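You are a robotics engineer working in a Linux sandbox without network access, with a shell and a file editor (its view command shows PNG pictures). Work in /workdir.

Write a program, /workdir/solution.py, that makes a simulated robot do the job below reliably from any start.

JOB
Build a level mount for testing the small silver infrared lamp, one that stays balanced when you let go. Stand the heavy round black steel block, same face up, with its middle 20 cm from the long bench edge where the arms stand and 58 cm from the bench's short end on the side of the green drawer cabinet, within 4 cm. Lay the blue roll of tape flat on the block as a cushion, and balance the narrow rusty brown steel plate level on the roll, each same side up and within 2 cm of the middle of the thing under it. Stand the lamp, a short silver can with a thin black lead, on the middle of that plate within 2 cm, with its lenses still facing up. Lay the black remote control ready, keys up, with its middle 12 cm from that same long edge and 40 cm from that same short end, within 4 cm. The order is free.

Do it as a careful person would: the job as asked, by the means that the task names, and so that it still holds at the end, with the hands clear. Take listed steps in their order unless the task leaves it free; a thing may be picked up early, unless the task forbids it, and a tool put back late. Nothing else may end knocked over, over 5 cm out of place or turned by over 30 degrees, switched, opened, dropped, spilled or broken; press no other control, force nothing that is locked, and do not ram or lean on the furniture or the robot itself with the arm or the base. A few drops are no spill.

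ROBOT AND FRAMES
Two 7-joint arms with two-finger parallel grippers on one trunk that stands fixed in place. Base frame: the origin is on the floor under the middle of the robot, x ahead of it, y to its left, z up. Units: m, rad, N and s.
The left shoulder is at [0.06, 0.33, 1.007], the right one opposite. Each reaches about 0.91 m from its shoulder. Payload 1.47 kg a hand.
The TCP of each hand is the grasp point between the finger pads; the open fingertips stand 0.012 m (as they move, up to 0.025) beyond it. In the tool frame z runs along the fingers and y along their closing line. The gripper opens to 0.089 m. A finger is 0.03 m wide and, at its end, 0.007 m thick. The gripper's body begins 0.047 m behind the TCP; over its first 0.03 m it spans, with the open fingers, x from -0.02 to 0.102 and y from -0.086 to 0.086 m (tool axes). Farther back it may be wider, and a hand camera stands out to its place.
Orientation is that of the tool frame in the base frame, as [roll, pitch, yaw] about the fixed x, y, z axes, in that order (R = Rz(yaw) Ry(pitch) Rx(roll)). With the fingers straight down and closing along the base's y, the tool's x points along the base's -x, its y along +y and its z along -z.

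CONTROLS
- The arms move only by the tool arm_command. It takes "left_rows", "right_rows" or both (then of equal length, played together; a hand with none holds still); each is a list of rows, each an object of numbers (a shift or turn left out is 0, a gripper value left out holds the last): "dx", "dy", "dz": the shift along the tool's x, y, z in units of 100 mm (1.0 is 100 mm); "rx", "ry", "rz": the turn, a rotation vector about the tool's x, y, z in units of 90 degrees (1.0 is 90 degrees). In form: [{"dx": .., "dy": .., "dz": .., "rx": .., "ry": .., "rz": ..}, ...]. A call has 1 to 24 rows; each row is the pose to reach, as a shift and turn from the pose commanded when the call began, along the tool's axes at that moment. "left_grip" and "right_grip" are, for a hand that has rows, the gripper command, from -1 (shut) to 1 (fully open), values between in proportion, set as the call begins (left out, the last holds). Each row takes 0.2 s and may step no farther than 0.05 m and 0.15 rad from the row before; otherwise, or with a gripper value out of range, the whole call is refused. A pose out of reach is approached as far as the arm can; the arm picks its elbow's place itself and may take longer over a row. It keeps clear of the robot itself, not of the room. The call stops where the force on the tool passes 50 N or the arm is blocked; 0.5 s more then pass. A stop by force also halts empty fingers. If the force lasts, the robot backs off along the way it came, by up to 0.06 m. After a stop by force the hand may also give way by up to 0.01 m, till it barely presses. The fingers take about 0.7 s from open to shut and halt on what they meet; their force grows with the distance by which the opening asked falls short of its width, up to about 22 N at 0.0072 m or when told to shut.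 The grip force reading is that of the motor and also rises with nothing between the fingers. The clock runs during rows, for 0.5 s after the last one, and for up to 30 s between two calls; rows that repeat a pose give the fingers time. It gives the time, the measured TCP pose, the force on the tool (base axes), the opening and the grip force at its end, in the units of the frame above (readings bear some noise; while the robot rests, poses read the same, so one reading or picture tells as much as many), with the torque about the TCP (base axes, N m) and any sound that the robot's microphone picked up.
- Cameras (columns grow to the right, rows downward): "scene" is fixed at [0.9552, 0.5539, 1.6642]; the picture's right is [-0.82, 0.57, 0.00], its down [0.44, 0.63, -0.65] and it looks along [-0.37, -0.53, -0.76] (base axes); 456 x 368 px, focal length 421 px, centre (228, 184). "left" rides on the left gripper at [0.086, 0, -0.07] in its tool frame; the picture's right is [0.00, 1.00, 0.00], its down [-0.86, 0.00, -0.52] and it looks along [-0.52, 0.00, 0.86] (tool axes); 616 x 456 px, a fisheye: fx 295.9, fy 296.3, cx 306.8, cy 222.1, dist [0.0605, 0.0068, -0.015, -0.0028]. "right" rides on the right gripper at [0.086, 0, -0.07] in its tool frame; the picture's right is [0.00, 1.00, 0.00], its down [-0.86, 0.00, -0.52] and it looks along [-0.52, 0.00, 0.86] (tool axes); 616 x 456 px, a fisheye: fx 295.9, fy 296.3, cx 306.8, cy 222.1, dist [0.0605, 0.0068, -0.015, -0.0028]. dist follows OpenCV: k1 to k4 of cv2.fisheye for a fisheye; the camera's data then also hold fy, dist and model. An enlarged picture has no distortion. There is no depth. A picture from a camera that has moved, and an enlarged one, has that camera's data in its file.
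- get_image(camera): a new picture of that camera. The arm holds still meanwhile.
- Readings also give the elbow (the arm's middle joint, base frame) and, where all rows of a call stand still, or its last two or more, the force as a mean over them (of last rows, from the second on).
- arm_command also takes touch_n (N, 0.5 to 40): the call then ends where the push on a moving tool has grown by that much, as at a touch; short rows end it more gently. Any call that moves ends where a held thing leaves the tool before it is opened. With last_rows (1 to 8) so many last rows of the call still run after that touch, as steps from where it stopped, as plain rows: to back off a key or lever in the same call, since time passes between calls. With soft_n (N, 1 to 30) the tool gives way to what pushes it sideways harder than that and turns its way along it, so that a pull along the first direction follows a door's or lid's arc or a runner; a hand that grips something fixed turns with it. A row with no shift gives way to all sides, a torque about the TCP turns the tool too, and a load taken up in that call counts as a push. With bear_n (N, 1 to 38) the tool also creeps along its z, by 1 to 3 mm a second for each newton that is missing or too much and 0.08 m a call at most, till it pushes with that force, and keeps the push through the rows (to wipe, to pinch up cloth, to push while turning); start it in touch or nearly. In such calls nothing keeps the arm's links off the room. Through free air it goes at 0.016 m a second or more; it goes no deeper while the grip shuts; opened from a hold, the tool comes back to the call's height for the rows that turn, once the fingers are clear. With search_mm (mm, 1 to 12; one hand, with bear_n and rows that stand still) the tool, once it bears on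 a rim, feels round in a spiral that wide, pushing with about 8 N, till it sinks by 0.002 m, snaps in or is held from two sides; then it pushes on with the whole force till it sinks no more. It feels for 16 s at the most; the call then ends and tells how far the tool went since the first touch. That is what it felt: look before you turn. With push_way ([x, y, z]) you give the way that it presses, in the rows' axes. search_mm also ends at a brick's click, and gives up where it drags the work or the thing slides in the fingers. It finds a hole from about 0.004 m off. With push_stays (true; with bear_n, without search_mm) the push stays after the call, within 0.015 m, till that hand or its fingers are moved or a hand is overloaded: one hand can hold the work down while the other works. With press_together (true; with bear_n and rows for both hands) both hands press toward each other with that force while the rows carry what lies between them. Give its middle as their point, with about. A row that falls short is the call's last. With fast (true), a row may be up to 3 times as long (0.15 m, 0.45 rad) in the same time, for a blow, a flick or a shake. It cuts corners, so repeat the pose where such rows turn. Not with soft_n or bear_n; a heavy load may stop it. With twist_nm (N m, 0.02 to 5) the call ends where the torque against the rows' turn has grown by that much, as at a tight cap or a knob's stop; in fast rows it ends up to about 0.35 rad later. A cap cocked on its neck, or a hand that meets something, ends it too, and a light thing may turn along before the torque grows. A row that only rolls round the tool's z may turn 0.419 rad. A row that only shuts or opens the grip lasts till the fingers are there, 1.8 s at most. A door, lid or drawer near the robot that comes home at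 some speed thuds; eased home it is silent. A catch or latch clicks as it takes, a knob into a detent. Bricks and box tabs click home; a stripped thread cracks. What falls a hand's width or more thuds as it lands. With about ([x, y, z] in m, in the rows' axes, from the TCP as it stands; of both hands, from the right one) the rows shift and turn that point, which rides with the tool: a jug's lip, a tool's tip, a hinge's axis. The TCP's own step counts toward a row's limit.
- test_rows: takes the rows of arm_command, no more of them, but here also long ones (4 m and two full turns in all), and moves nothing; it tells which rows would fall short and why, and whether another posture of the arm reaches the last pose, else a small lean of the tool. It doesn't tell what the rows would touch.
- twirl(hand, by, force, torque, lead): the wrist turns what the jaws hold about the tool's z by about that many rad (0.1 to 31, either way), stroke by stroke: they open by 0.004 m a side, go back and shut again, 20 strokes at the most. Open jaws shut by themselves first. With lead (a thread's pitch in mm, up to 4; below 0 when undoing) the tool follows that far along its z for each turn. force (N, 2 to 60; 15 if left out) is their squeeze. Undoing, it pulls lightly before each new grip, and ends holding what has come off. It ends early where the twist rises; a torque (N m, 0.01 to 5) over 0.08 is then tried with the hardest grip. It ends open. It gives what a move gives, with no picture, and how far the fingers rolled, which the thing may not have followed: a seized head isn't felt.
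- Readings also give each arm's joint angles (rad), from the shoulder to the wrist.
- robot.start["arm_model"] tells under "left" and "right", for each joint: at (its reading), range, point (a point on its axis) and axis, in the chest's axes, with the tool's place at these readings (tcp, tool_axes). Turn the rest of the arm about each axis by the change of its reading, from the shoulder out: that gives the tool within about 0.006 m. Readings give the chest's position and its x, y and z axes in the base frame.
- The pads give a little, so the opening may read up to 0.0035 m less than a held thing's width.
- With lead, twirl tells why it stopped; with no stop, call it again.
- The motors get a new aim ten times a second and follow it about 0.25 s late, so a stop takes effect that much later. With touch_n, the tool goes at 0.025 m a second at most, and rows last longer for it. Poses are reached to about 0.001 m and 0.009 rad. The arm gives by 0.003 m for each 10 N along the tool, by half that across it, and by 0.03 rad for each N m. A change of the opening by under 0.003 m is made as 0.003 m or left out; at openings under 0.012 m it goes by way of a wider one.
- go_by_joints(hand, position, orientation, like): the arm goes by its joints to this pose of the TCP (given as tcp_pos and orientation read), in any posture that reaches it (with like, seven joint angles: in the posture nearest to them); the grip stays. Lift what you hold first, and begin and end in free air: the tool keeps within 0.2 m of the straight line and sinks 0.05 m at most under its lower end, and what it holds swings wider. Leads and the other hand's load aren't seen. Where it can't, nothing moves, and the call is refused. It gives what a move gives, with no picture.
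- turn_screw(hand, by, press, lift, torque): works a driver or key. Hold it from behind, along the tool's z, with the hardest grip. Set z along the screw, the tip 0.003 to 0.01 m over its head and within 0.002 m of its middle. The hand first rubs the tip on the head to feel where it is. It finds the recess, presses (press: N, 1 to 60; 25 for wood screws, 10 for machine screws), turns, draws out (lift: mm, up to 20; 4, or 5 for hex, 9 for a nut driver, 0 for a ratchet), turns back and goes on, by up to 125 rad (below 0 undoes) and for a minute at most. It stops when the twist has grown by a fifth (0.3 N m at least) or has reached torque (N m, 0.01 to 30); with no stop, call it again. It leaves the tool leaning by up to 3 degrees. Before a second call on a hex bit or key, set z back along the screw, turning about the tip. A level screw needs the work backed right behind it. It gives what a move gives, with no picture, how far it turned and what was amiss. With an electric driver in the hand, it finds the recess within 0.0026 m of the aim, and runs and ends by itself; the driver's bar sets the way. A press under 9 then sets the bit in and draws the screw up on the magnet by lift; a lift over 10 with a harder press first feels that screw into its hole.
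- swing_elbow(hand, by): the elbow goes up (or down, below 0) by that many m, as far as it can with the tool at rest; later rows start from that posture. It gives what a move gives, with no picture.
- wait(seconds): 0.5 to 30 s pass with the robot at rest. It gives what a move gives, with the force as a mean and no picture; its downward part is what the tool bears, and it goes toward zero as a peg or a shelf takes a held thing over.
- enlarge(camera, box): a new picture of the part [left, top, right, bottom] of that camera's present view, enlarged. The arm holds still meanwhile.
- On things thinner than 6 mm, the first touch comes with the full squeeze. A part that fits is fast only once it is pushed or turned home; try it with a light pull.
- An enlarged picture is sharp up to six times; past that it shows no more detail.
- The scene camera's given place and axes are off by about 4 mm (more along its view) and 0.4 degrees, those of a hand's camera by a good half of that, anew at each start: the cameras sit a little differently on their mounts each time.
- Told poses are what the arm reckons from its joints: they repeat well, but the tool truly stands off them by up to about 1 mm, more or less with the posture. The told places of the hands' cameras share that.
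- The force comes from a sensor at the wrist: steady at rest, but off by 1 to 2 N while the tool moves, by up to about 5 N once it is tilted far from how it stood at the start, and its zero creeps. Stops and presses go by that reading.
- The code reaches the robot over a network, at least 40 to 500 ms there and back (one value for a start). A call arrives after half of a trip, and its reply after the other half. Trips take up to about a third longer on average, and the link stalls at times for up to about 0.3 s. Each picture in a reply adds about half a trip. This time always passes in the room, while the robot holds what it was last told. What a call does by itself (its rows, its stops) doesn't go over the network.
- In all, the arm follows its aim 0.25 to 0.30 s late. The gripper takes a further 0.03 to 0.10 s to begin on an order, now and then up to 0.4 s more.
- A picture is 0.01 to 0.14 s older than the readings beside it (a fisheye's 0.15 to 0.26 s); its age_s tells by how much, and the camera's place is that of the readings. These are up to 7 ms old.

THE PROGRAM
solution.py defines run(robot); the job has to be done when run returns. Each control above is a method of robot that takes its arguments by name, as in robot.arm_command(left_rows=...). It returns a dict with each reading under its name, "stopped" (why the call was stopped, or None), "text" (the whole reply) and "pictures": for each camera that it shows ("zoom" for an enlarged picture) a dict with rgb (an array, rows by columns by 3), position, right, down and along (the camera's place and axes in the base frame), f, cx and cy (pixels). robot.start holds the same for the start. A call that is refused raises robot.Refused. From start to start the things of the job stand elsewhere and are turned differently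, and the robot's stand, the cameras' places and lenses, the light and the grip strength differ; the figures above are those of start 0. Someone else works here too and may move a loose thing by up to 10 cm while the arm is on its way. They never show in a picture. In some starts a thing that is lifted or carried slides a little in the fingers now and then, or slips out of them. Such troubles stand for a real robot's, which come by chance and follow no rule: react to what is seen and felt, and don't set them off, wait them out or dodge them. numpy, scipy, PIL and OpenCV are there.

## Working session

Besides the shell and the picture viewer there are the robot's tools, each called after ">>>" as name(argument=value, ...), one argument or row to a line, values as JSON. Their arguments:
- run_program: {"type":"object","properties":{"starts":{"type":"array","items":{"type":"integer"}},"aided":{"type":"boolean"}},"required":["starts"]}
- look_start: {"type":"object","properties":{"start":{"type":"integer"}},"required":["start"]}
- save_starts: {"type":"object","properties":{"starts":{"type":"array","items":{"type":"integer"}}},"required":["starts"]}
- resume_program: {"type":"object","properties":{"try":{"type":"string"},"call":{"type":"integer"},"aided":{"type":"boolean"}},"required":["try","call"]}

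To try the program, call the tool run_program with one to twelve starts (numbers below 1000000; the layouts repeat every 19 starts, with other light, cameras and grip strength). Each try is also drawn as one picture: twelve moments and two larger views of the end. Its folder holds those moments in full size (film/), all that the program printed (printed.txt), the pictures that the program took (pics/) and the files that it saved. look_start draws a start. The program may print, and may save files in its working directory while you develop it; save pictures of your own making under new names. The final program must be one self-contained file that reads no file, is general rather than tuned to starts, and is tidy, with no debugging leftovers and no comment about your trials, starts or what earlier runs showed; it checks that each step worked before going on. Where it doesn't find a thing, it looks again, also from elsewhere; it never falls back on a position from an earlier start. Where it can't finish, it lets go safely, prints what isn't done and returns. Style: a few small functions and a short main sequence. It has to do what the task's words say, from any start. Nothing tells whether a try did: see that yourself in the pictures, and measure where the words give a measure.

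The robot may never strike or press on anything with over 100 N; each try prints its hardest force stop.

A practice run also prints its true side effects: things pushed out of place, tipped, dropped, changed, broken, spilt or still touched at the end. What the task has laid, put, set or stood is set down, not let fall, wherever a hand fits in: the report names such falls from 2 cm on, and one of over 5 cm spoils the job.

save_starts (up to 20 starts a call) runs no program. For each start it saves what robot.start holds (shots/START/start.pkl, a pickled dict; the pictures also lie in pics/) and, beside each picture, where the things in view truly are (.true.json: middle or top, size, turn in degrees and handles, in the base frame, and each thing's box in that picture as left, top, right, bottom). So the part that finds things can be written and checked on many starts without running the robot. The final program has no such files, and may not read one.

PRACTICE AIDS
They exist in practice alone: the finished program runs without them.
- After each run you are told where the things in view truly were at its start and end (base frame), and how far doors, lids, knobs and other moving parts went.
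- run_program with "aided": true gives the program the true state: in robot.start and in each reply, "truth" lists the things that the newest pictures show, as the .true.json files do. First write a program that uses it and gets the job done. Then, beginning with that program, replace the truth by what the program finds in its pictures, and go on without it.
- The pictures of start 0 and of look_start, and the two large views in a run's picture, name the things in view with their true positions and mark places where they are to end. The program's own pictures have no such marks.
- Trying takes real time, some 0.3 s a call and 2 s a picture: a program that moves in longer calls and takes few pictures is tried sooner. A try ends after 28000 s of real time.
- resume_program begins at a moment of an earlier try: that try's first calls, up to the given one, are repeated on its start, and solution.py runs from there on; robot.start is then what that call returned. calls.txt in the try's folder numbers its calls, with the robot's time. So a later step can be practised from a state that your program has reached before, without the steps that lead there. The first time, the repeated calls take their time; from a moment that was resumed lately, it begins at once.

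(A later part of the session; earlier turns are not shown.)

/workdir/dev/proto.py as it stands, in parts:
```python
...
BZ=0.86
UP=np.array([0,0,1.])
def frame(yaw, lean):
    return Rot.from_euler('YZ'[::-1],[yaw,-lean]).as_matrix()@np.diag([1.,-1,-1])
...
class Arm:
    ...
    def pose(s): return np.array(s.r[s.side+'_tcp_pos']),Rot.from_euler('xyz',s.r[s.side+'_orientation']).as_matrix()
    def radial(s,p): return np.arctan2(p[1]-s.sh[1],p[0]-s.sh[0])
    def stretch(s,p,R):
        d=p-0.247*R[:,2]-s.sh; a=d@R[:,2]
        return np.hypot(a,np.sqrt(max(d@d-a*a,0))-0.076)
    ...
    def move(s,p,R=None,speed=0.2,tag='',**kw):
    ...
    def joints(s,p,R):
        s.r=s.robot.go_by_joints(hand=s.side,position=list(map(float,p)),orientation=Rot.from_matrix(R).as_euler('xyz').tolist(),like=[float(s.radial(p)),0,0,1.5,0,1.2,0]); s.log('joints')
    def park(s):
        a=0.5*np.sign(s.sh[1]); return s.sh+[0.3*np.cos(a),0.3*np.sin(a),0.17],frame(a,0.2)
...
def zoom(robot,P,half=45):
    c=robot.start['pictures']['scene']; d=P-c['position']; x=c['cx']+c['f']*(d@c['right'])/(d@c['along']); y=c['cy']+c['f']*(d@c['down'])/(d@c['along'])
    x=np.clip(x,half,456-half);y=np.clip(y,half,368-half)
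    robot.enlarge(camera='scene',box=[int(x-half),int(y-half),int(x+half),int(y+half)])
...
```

```bash
cd /workdir; grep -E "PLAN|set|grip|lift|down" runs/004_start0/printed.txt | cut -c1-170; ls runs/004_start0/pics/*.png | xargs -n1 basename | tr '\n' ' '
cat > dev/mont.py <<'E'
import sys,cv2,numpy as np
def mont(ims,cols,out,h=None):
    if h: ims=[cv2.resize(i,None,fx=h/i.shape[0],fy=h/i.shape[0],interpolation=cv2.INTER_AREA) for i in ims]
    H=max(i.shape[0] for i in ims);W=max(i.shape[1] for i in ims)
    o=np.zeros((H*(-(-len(ims)//cols)),W*cols,3),np.uint8)
    for k,i in enumerate(ims): o[k//cols*H:k//cols*H+i.shape[0],k%cols*W:k%cols*W+i.shape[1]]=i
    cv2.imwrite(out,o)
if __name__=='__main__':
    mont([cv2.imread(p) for p in sys.argv[3:]],int(sys.argv[1]),'/workdir/dev/h.png',int(sys.argv[2]))
E
python3 dev/mont.py 3 368 runs/004_start0/pics/*zoom.png
```

```text
PLAN left [ 20. 345. -19.] 0.6185649523154424
16.0 left down p=[0.7792, 0.0648, 0.8947] F=[-0.3, -0.3, -0.1] T=[0.03, -0.03, 0.02] w=0.08 f=0.0 q=[0.3, 0.9, 0.2, 1.0, -0.2, 0.9, 0.2] stop=None
18.4 left grip p=[0.7794, 0.065, 0.8942] F=[1.7, 1.1, 0.0] T=[0.12, -0.06, 0.01] w=0.0596 f=22.1 q=[0.3, 0.9, 0.2, 1.0, -0.2, 0.9, 0.2] stop=None
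20.0 left lift p=[0.7799, 0.0653, 0.9453] F=[0.1, -0.1, -6.9] T=[0.0, 0.02, 0.0] w=0.0575 f=21.9 q=[0.3, 0.9, 0.2, 0.9, -0.2, 1.0, 0.2] stop=None
26.9 left set p=[0.6274, 0.1313, 0.8946] F=[-0.6, 0.0, -5.3] T=[-0.02, 0.0, 0.0] w=0.0575 f=22.1 q=[0.1, 0.3, 0.3, 2.0, -0.2, 0.5, 0.1] stop=stopped in row 11 (left hand)
set err [ 0.00038033  0.00025427 -0.00048444]
28.7 left grip p=[0.627, 0.1305, 0.8946] F=[-0.1, 0.0, 0.0] T=[0.0, -0.01, 0.01] w=0.0804 f=0.2 q=[0.1, 0.3, 0.3, 2.0, -0.2, 0.5, 0.1] stop=None
PLAN right [40. 15. 39.] 0.6295175463983669
43.9 right down p=[0.8465, -0.0196, 0.8912] F=[-0.7, 0.4, 0.2] T=[-0.07, -0.05, -0.06] w=0.084 f=0.0 q=[0.2, 1.1, 0.3, 0.8, -0.6, 0.6, 0.4] stop=None
46.2 right grip p=[0.8467, -0.0197, 0.8911] F=[-0.6, 0.4, 2.2] T=[-0.02, -0.1, -0.05] w=0.0619 f=22.0 q=[0.2, 1.1, 0.3, 0.8, -0.6, 0.5, 0.4] stop=None
47.9 right lift p=[0.8461, -0.0218, 0.9453] F=[-0.8, 0.9, -0.4] T=[-0.13, -0.07, -0.11] w=0.0619 f=21.8 q=[0.2, 1.1, 0.4, 0.8, -0.6, 0.6, 0.4] stop=None
55.6 right set p=[0.6259, 0.1266, 0.9241] F=[-0.7, 0.4, 1.3] T=[-0.09, -0.03, -0.09] w=0.0619 f=21.2 q=[0.2, 0.6, 0.5, 1.7, -0.8, 0.3, 0.6] stop=stopped in row 12 (right 
set err [ 1.05981653e-04 -5.69901707e-06 -1.17550396e-03]
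57.6 right grip p=[0.626, 0.1266, 0.9242] F=[-0.7, 0.4, 0.6] T=[-0.09, -0.02, -0.08] w=0.084 f=0.2 q=[0.2, 0.6, 0.5, 1.7, -0.8, 0.3, 0.6] stop=None
PLAN left [  0. 262. -24.] 0.5347227814185044
72.7 left down p=[0.509, -0.062, 0.8847] F=[-0.3, -0.2, -0.3] T=[0.02, -0.05, 0.0] w=0.0664 f=0.1 q=[0.4, 0.5, 0.4, 1.6, -0.2, 1.0, -0.9] stop=None
75.8 left grip p=[0.5092, -0.062, 0.8847] F=[-0.3, 0.0, 1.6] T=[-0.03, -0.03, -0.01] w=0.0428 f=21.7 q=[0.4, 0.5, 0.4, 1.6, -0.2, 1.0, -0.9] stop=None
77.8 left lift p=[0.5084, -0.0629, 0.9581] F=[-0.1, -0.2, -1.9] T=[0.02, -0.02, 0.0] w=0.0428 f=21.9 q=[0.4, 0.5, 0.4, 1.5, -0.2, 1.2, -0.9] stop=None
84.6 left set p=[0.6301, 0.1305, 0.9379] F=[-0.1, -0.3, 0.1] T=[0.04, -0.04, 0.0] w=0.0428 f=21.9 q=[0.3, 0.5, 0.1, 1.5, -0.0, 1.2, -0.1] stop=stopped in row 10 (left han
set err [ 1.00000000e-04 -5.00000000e-04  4.58443136e-04]
86.4 left grip p=[0.6301, 0.1305, 0.9379] F=[0.0, -0.3, -0.1] T=[0.03, -0.01, 0.0] w=0.0664 f=0.1 q=[0.3, 0.5, 0.1, 1.5, -0.0, 1.2, -0.1] stop=None
PLAN left [  0.   0. -38.] 0.6240851276141779
94.2 left down p=[0.747, 0.3121, 0.8931] F=[0.0, -0.1, 1.1] T=[-0.02, 0.02, -0.01] w=0.0615 f=0.2 q=[0.0, 0.9, -0.0, 1.0, 0.0, 1.3, 0.0] stop=stopped in row 2 (left hand)
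97.4 left grip p=[0.7479, 0.3129, 0.8929] F=[-1.3, -0.1, 2.3] T=[0.02, -0.01, 0.01] w=0.0393 f=21.4 q=[0.0, 0.9, -0.0, 0.9, 0.0, 1.3, 0.0] stop=None
100.0 left lift p=[0.7452, 0.3115, 0.9853] F=[0.1, -0.4, -1.0] T=[0.04, -0.02, 0.0] w=0.0393 f=21.5 q=[0.0, 1.0, -0.1, 0.4, 0.1, 1.7, 0.0] stop=None
109.2 left set p=[0.5496, -0.0508, 0.8931] F=[0.0, -0.2, 0.2] T=[0.0, -0.05, 0.0] w=0.0393 f=21.6 q=[0.5, 0.6, 0.2, 1.5, -0.1, 1.1, 0.1] stop=stopped in row 5 (left hand)
set err [-0.0004     -0.0008      0.00711158]
111.0 left grip p=[0.5496, -0.0508, 0.8931] F=[-0.1, -0.2, -0.1] T=[0.03, -0.03, -0.01] w=0.0605 f=0.1 q=[0.5, 0.6, 0.2, 1.5, -0.1, 1.1, 0.1] stop=None
PLAN left [  0. -24. -24.] 0.5533204518083364
119.3 left down p=[0.6679, 0.3775, 0.9047] F=[-0.1, -0.3, -0.3] T=[0.03, -0.02, 0.0] w=0.0823 f=0.0 q=[-0.0, 0.5, -0.1, 1.5, 0.0, 1.1, -0.5] stop=None
121.7 left grip p=[0.6682, 0.3776, 0.9057] F=[-0.1, -0.3, 2.2] T=[0.05, 0.03, 0.0] w=0.0605 f=22.0 q=[-0.0, 0.5, -0.1, 1.5, 0.0, 1.1, -0.5] stop=None
123.7 left lift p=[0.6679, 0.377, 0.9848] F=[-0.2, -0.2, -2.1] T=[0.02, -0.04, 0.0] w=0.0605 f=21.5 q=[-0.0, 0.5, -0.1, 1.3, 0.0, 1.3, -0.5] stop=None
133.2 left set p=[0.6304, 0.1309, 0.9646] F=[-0.2, -0.1, -1.5] T=[-0.01, -0.06, -0.01] w=0.0605 f=22.0 q=[0.3, 0.5, 0.1, 1.4, -0.0, 1.3, -0.1] stop=stopped in row 11 (lef
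set err [ 4.00000000e-04 -1.00000000e-04 -2.36110921e-05]
135.0 left grip p=[0.6303, 0.131, 0.9646] F=[-0.2, 0.1, -0.1] T=[-0.02, -0.03, 0.0] w=0.0827 f=0.0 q=[0.3, 0.5, 0.1, 1.4, -0.0, 1.3, -0.1] stop=None
000_left.png 000_right.png 000_scene.png 004_scene.png 006_left.png 009_left.png 014_left.png 020_left.png 021_scene.png 022_scene.png 026_right.png 028_right.png 034_right.png 040_right.png 041_scene.png 042_scene.png 046_left.png 048_left.png 054_left.png 060_left.png 061_scene.png 063_left.png 066_left.png 071_left.png 077_left.png 078_scene.png 079_scene.png 081_left.png 084_left.png 087_zoom.png 089_zoom.png 092_zoom.png 094_zoom.png 095_left.png 101_left.png 102_zoom.png 104_scene.png 
```

View /workdir/dev/h.png

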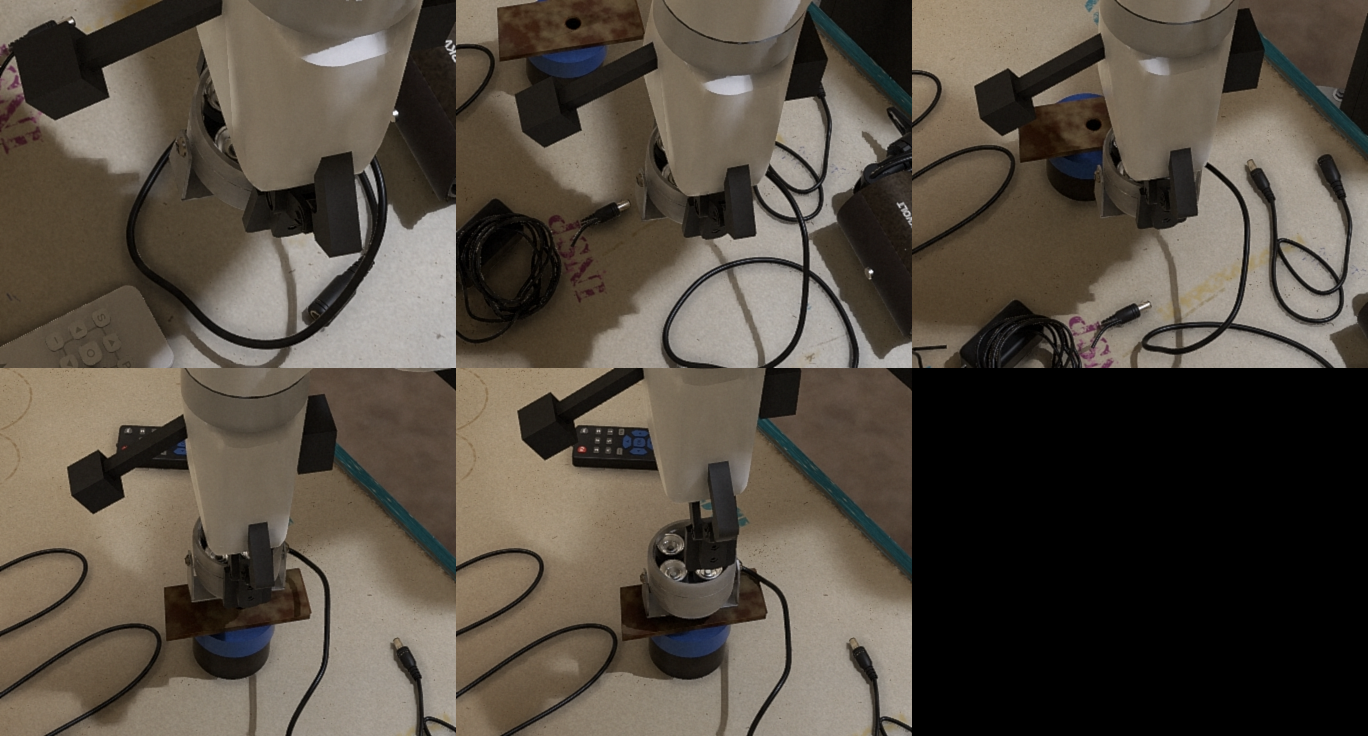

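```bash
cd /workdir/runs/004_start0/pics; python3 /workdir/dev/mont.py 4 300 0{06,09,14,20}_left.png 0{26,28,34,40}_right.png 0{46,48,54,60}_left.png 0{63,66,71,77}_left.png 0{81,84,95}_left.png 101_left.png
```

```text
(no output)
```

View /workdir/dev/h.png

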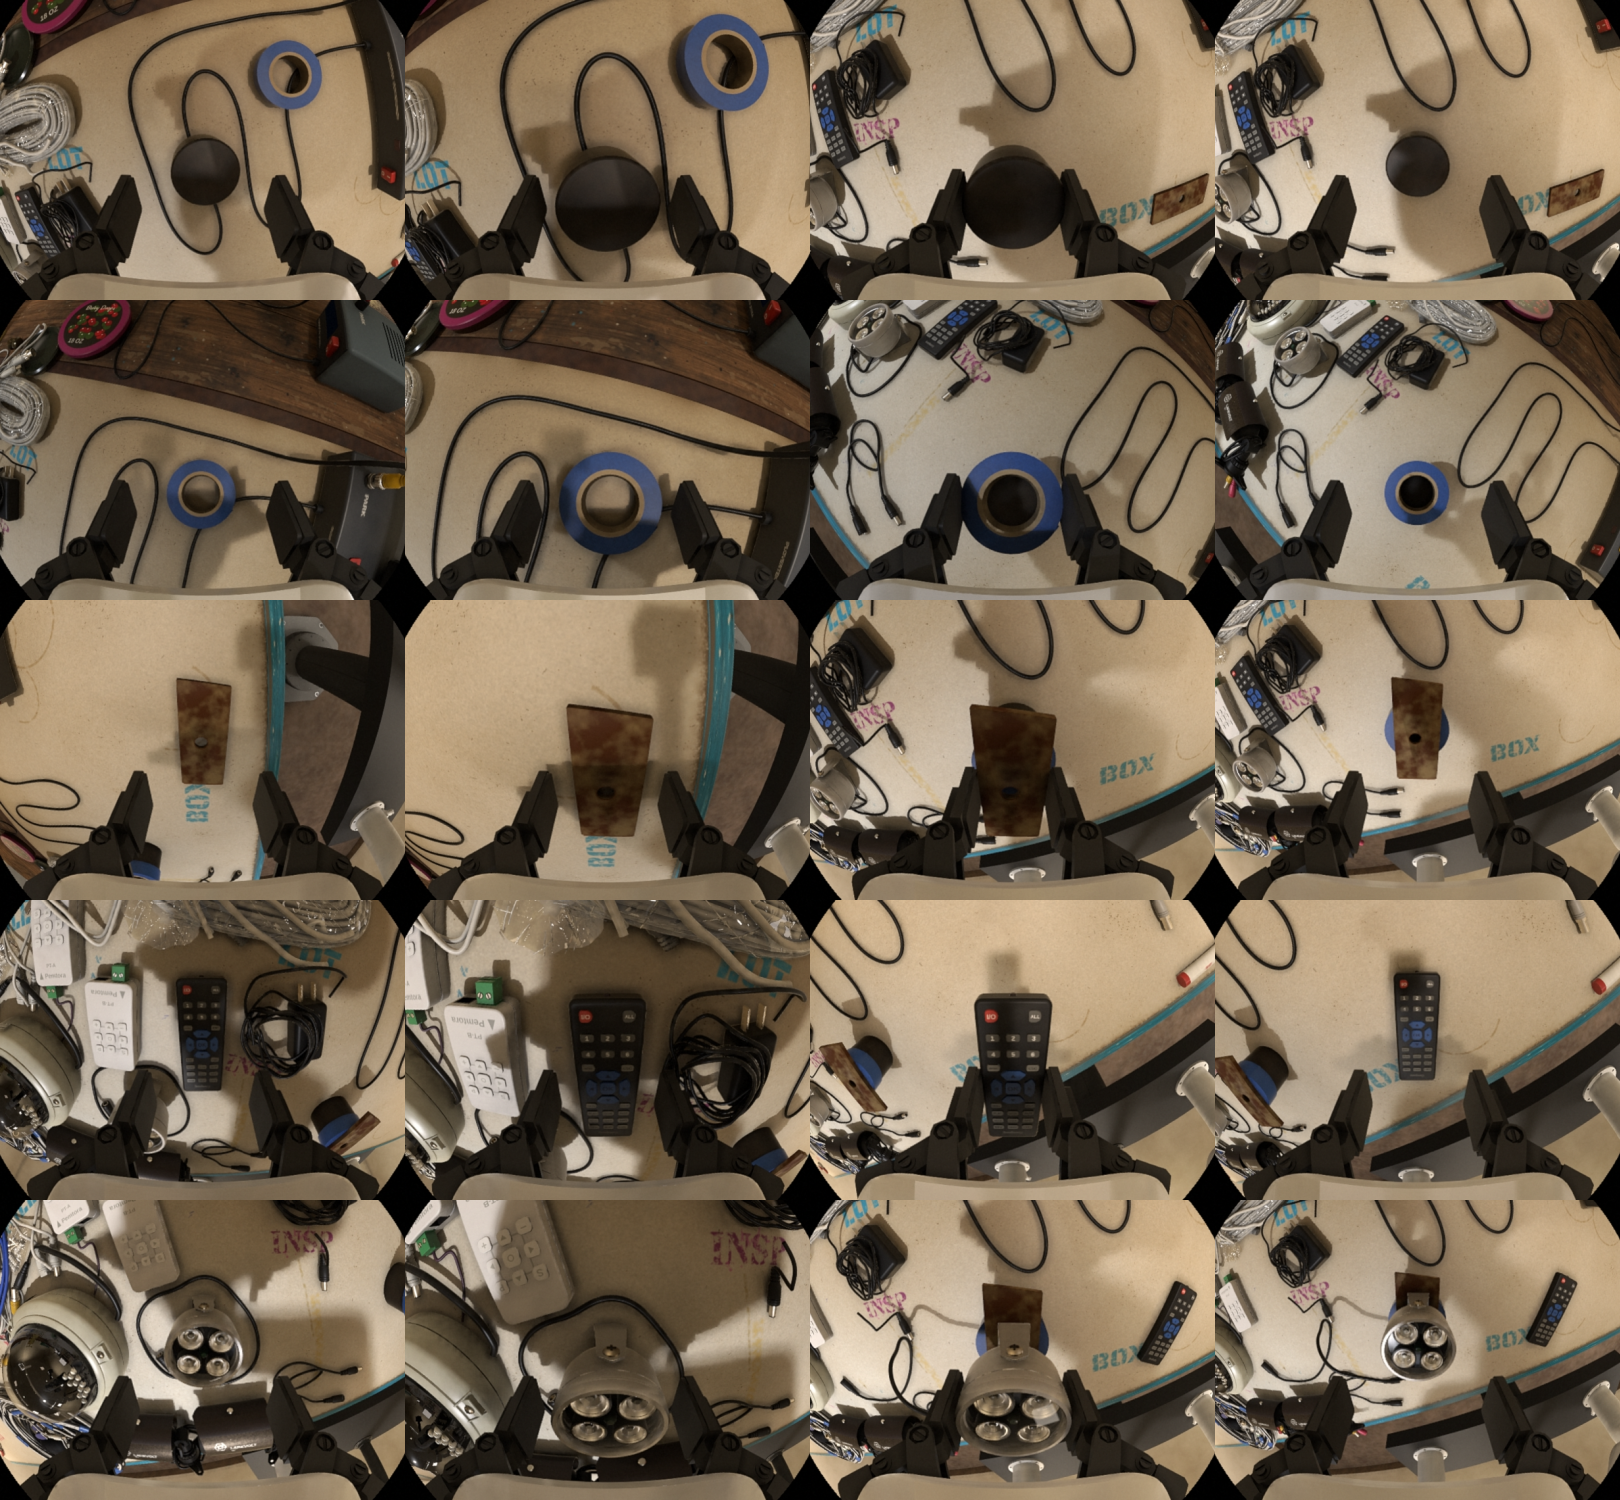

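```bash
cd /workdir; cat > dev/collect.py <<'E'
exec_src=None
E
python3 - <<'E'
src=open('/workdir/dev/proto.py').read().split('def run(robot)')[0]
src+='''
def look(robot,arms,P,h,data,tag,yaw=None):
    a=min(arms,key=lambda a:np.linalg.norm(P[:2]-a.sh[:2]))
    for b in arms:
        if b is not a and np.linalg.norm(b.pose()[0]-b.park()[0])>0.02: b.move(*b.park(),tag='park')
    C=np.r_[P[:2],BZ+h]; y=a.radial(C); R=frame(y,0.6); p=C-R@[0.086,0,-0.07]
    while a.stretch(p,R)>0.625: p-=0.005*np.array([np.cos(y),np.sin(y),0])
    a.move(p,R,speed=0.24,tag=tag)
    r=robot.get_image(camera=a.side); data.append((tag,r['pictures'][a.side],r['truth'],a.r[a.side+'_grip_width']))
    return a
def run(robot):
    T={t['name']:t for t in robot.start['truth']}
    A=T['test area']; y=np.radians(A['yaw']+90); U=np.array([np.cos(y),np.sin(y)]);V=np.array([-U[1],U[0]]); O=np.array(A['top'][:2])-0.13*U-0.47*V
    arms=[Arm(robot,'left'),Arm(robot,'right')]
    for a in arms: a.joints(*a.park())
    data=[]
    look(robot,arms,O+.12*U+.15*V,0.42,data,'end')
    look(robot,arms,O+.2*U+.45*V,0.38,data,'s1')
    for n in ['round steel block','insulating tape','rusty steel plate']: look(robot,arms,np.array(T[n]['centre']),0.22,data,n)
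    look(robot,arms,O+.2*U+.75*V,0.38,data,'s2')
    for n in ['remote control','infrared lamp']: a=look(robot,arms,np.array(T[n]['centre']),0.22,data,n)
    pickle.dump((data,O,U,V),open('data.pkl','wb'))
    c=robot.start['pictures']['scene']['position']
    p=np.r_[O+.12*U+.55*V,1.0]; d=c-p; a.move(p,frame(a.radial(p)+np.clip((np.arctan2(d[1],d[0])-a.radial(p))%np.pi-np.pi/2,-1.6,1.6),0)); zoom(robot,p+0.08*UP,85)
    pickle.dump(a.pose(),open('pose.pkl','wb'))
'''
open('/workdir/solution.py','w').write(src)
E
```

```text
(no output)
```

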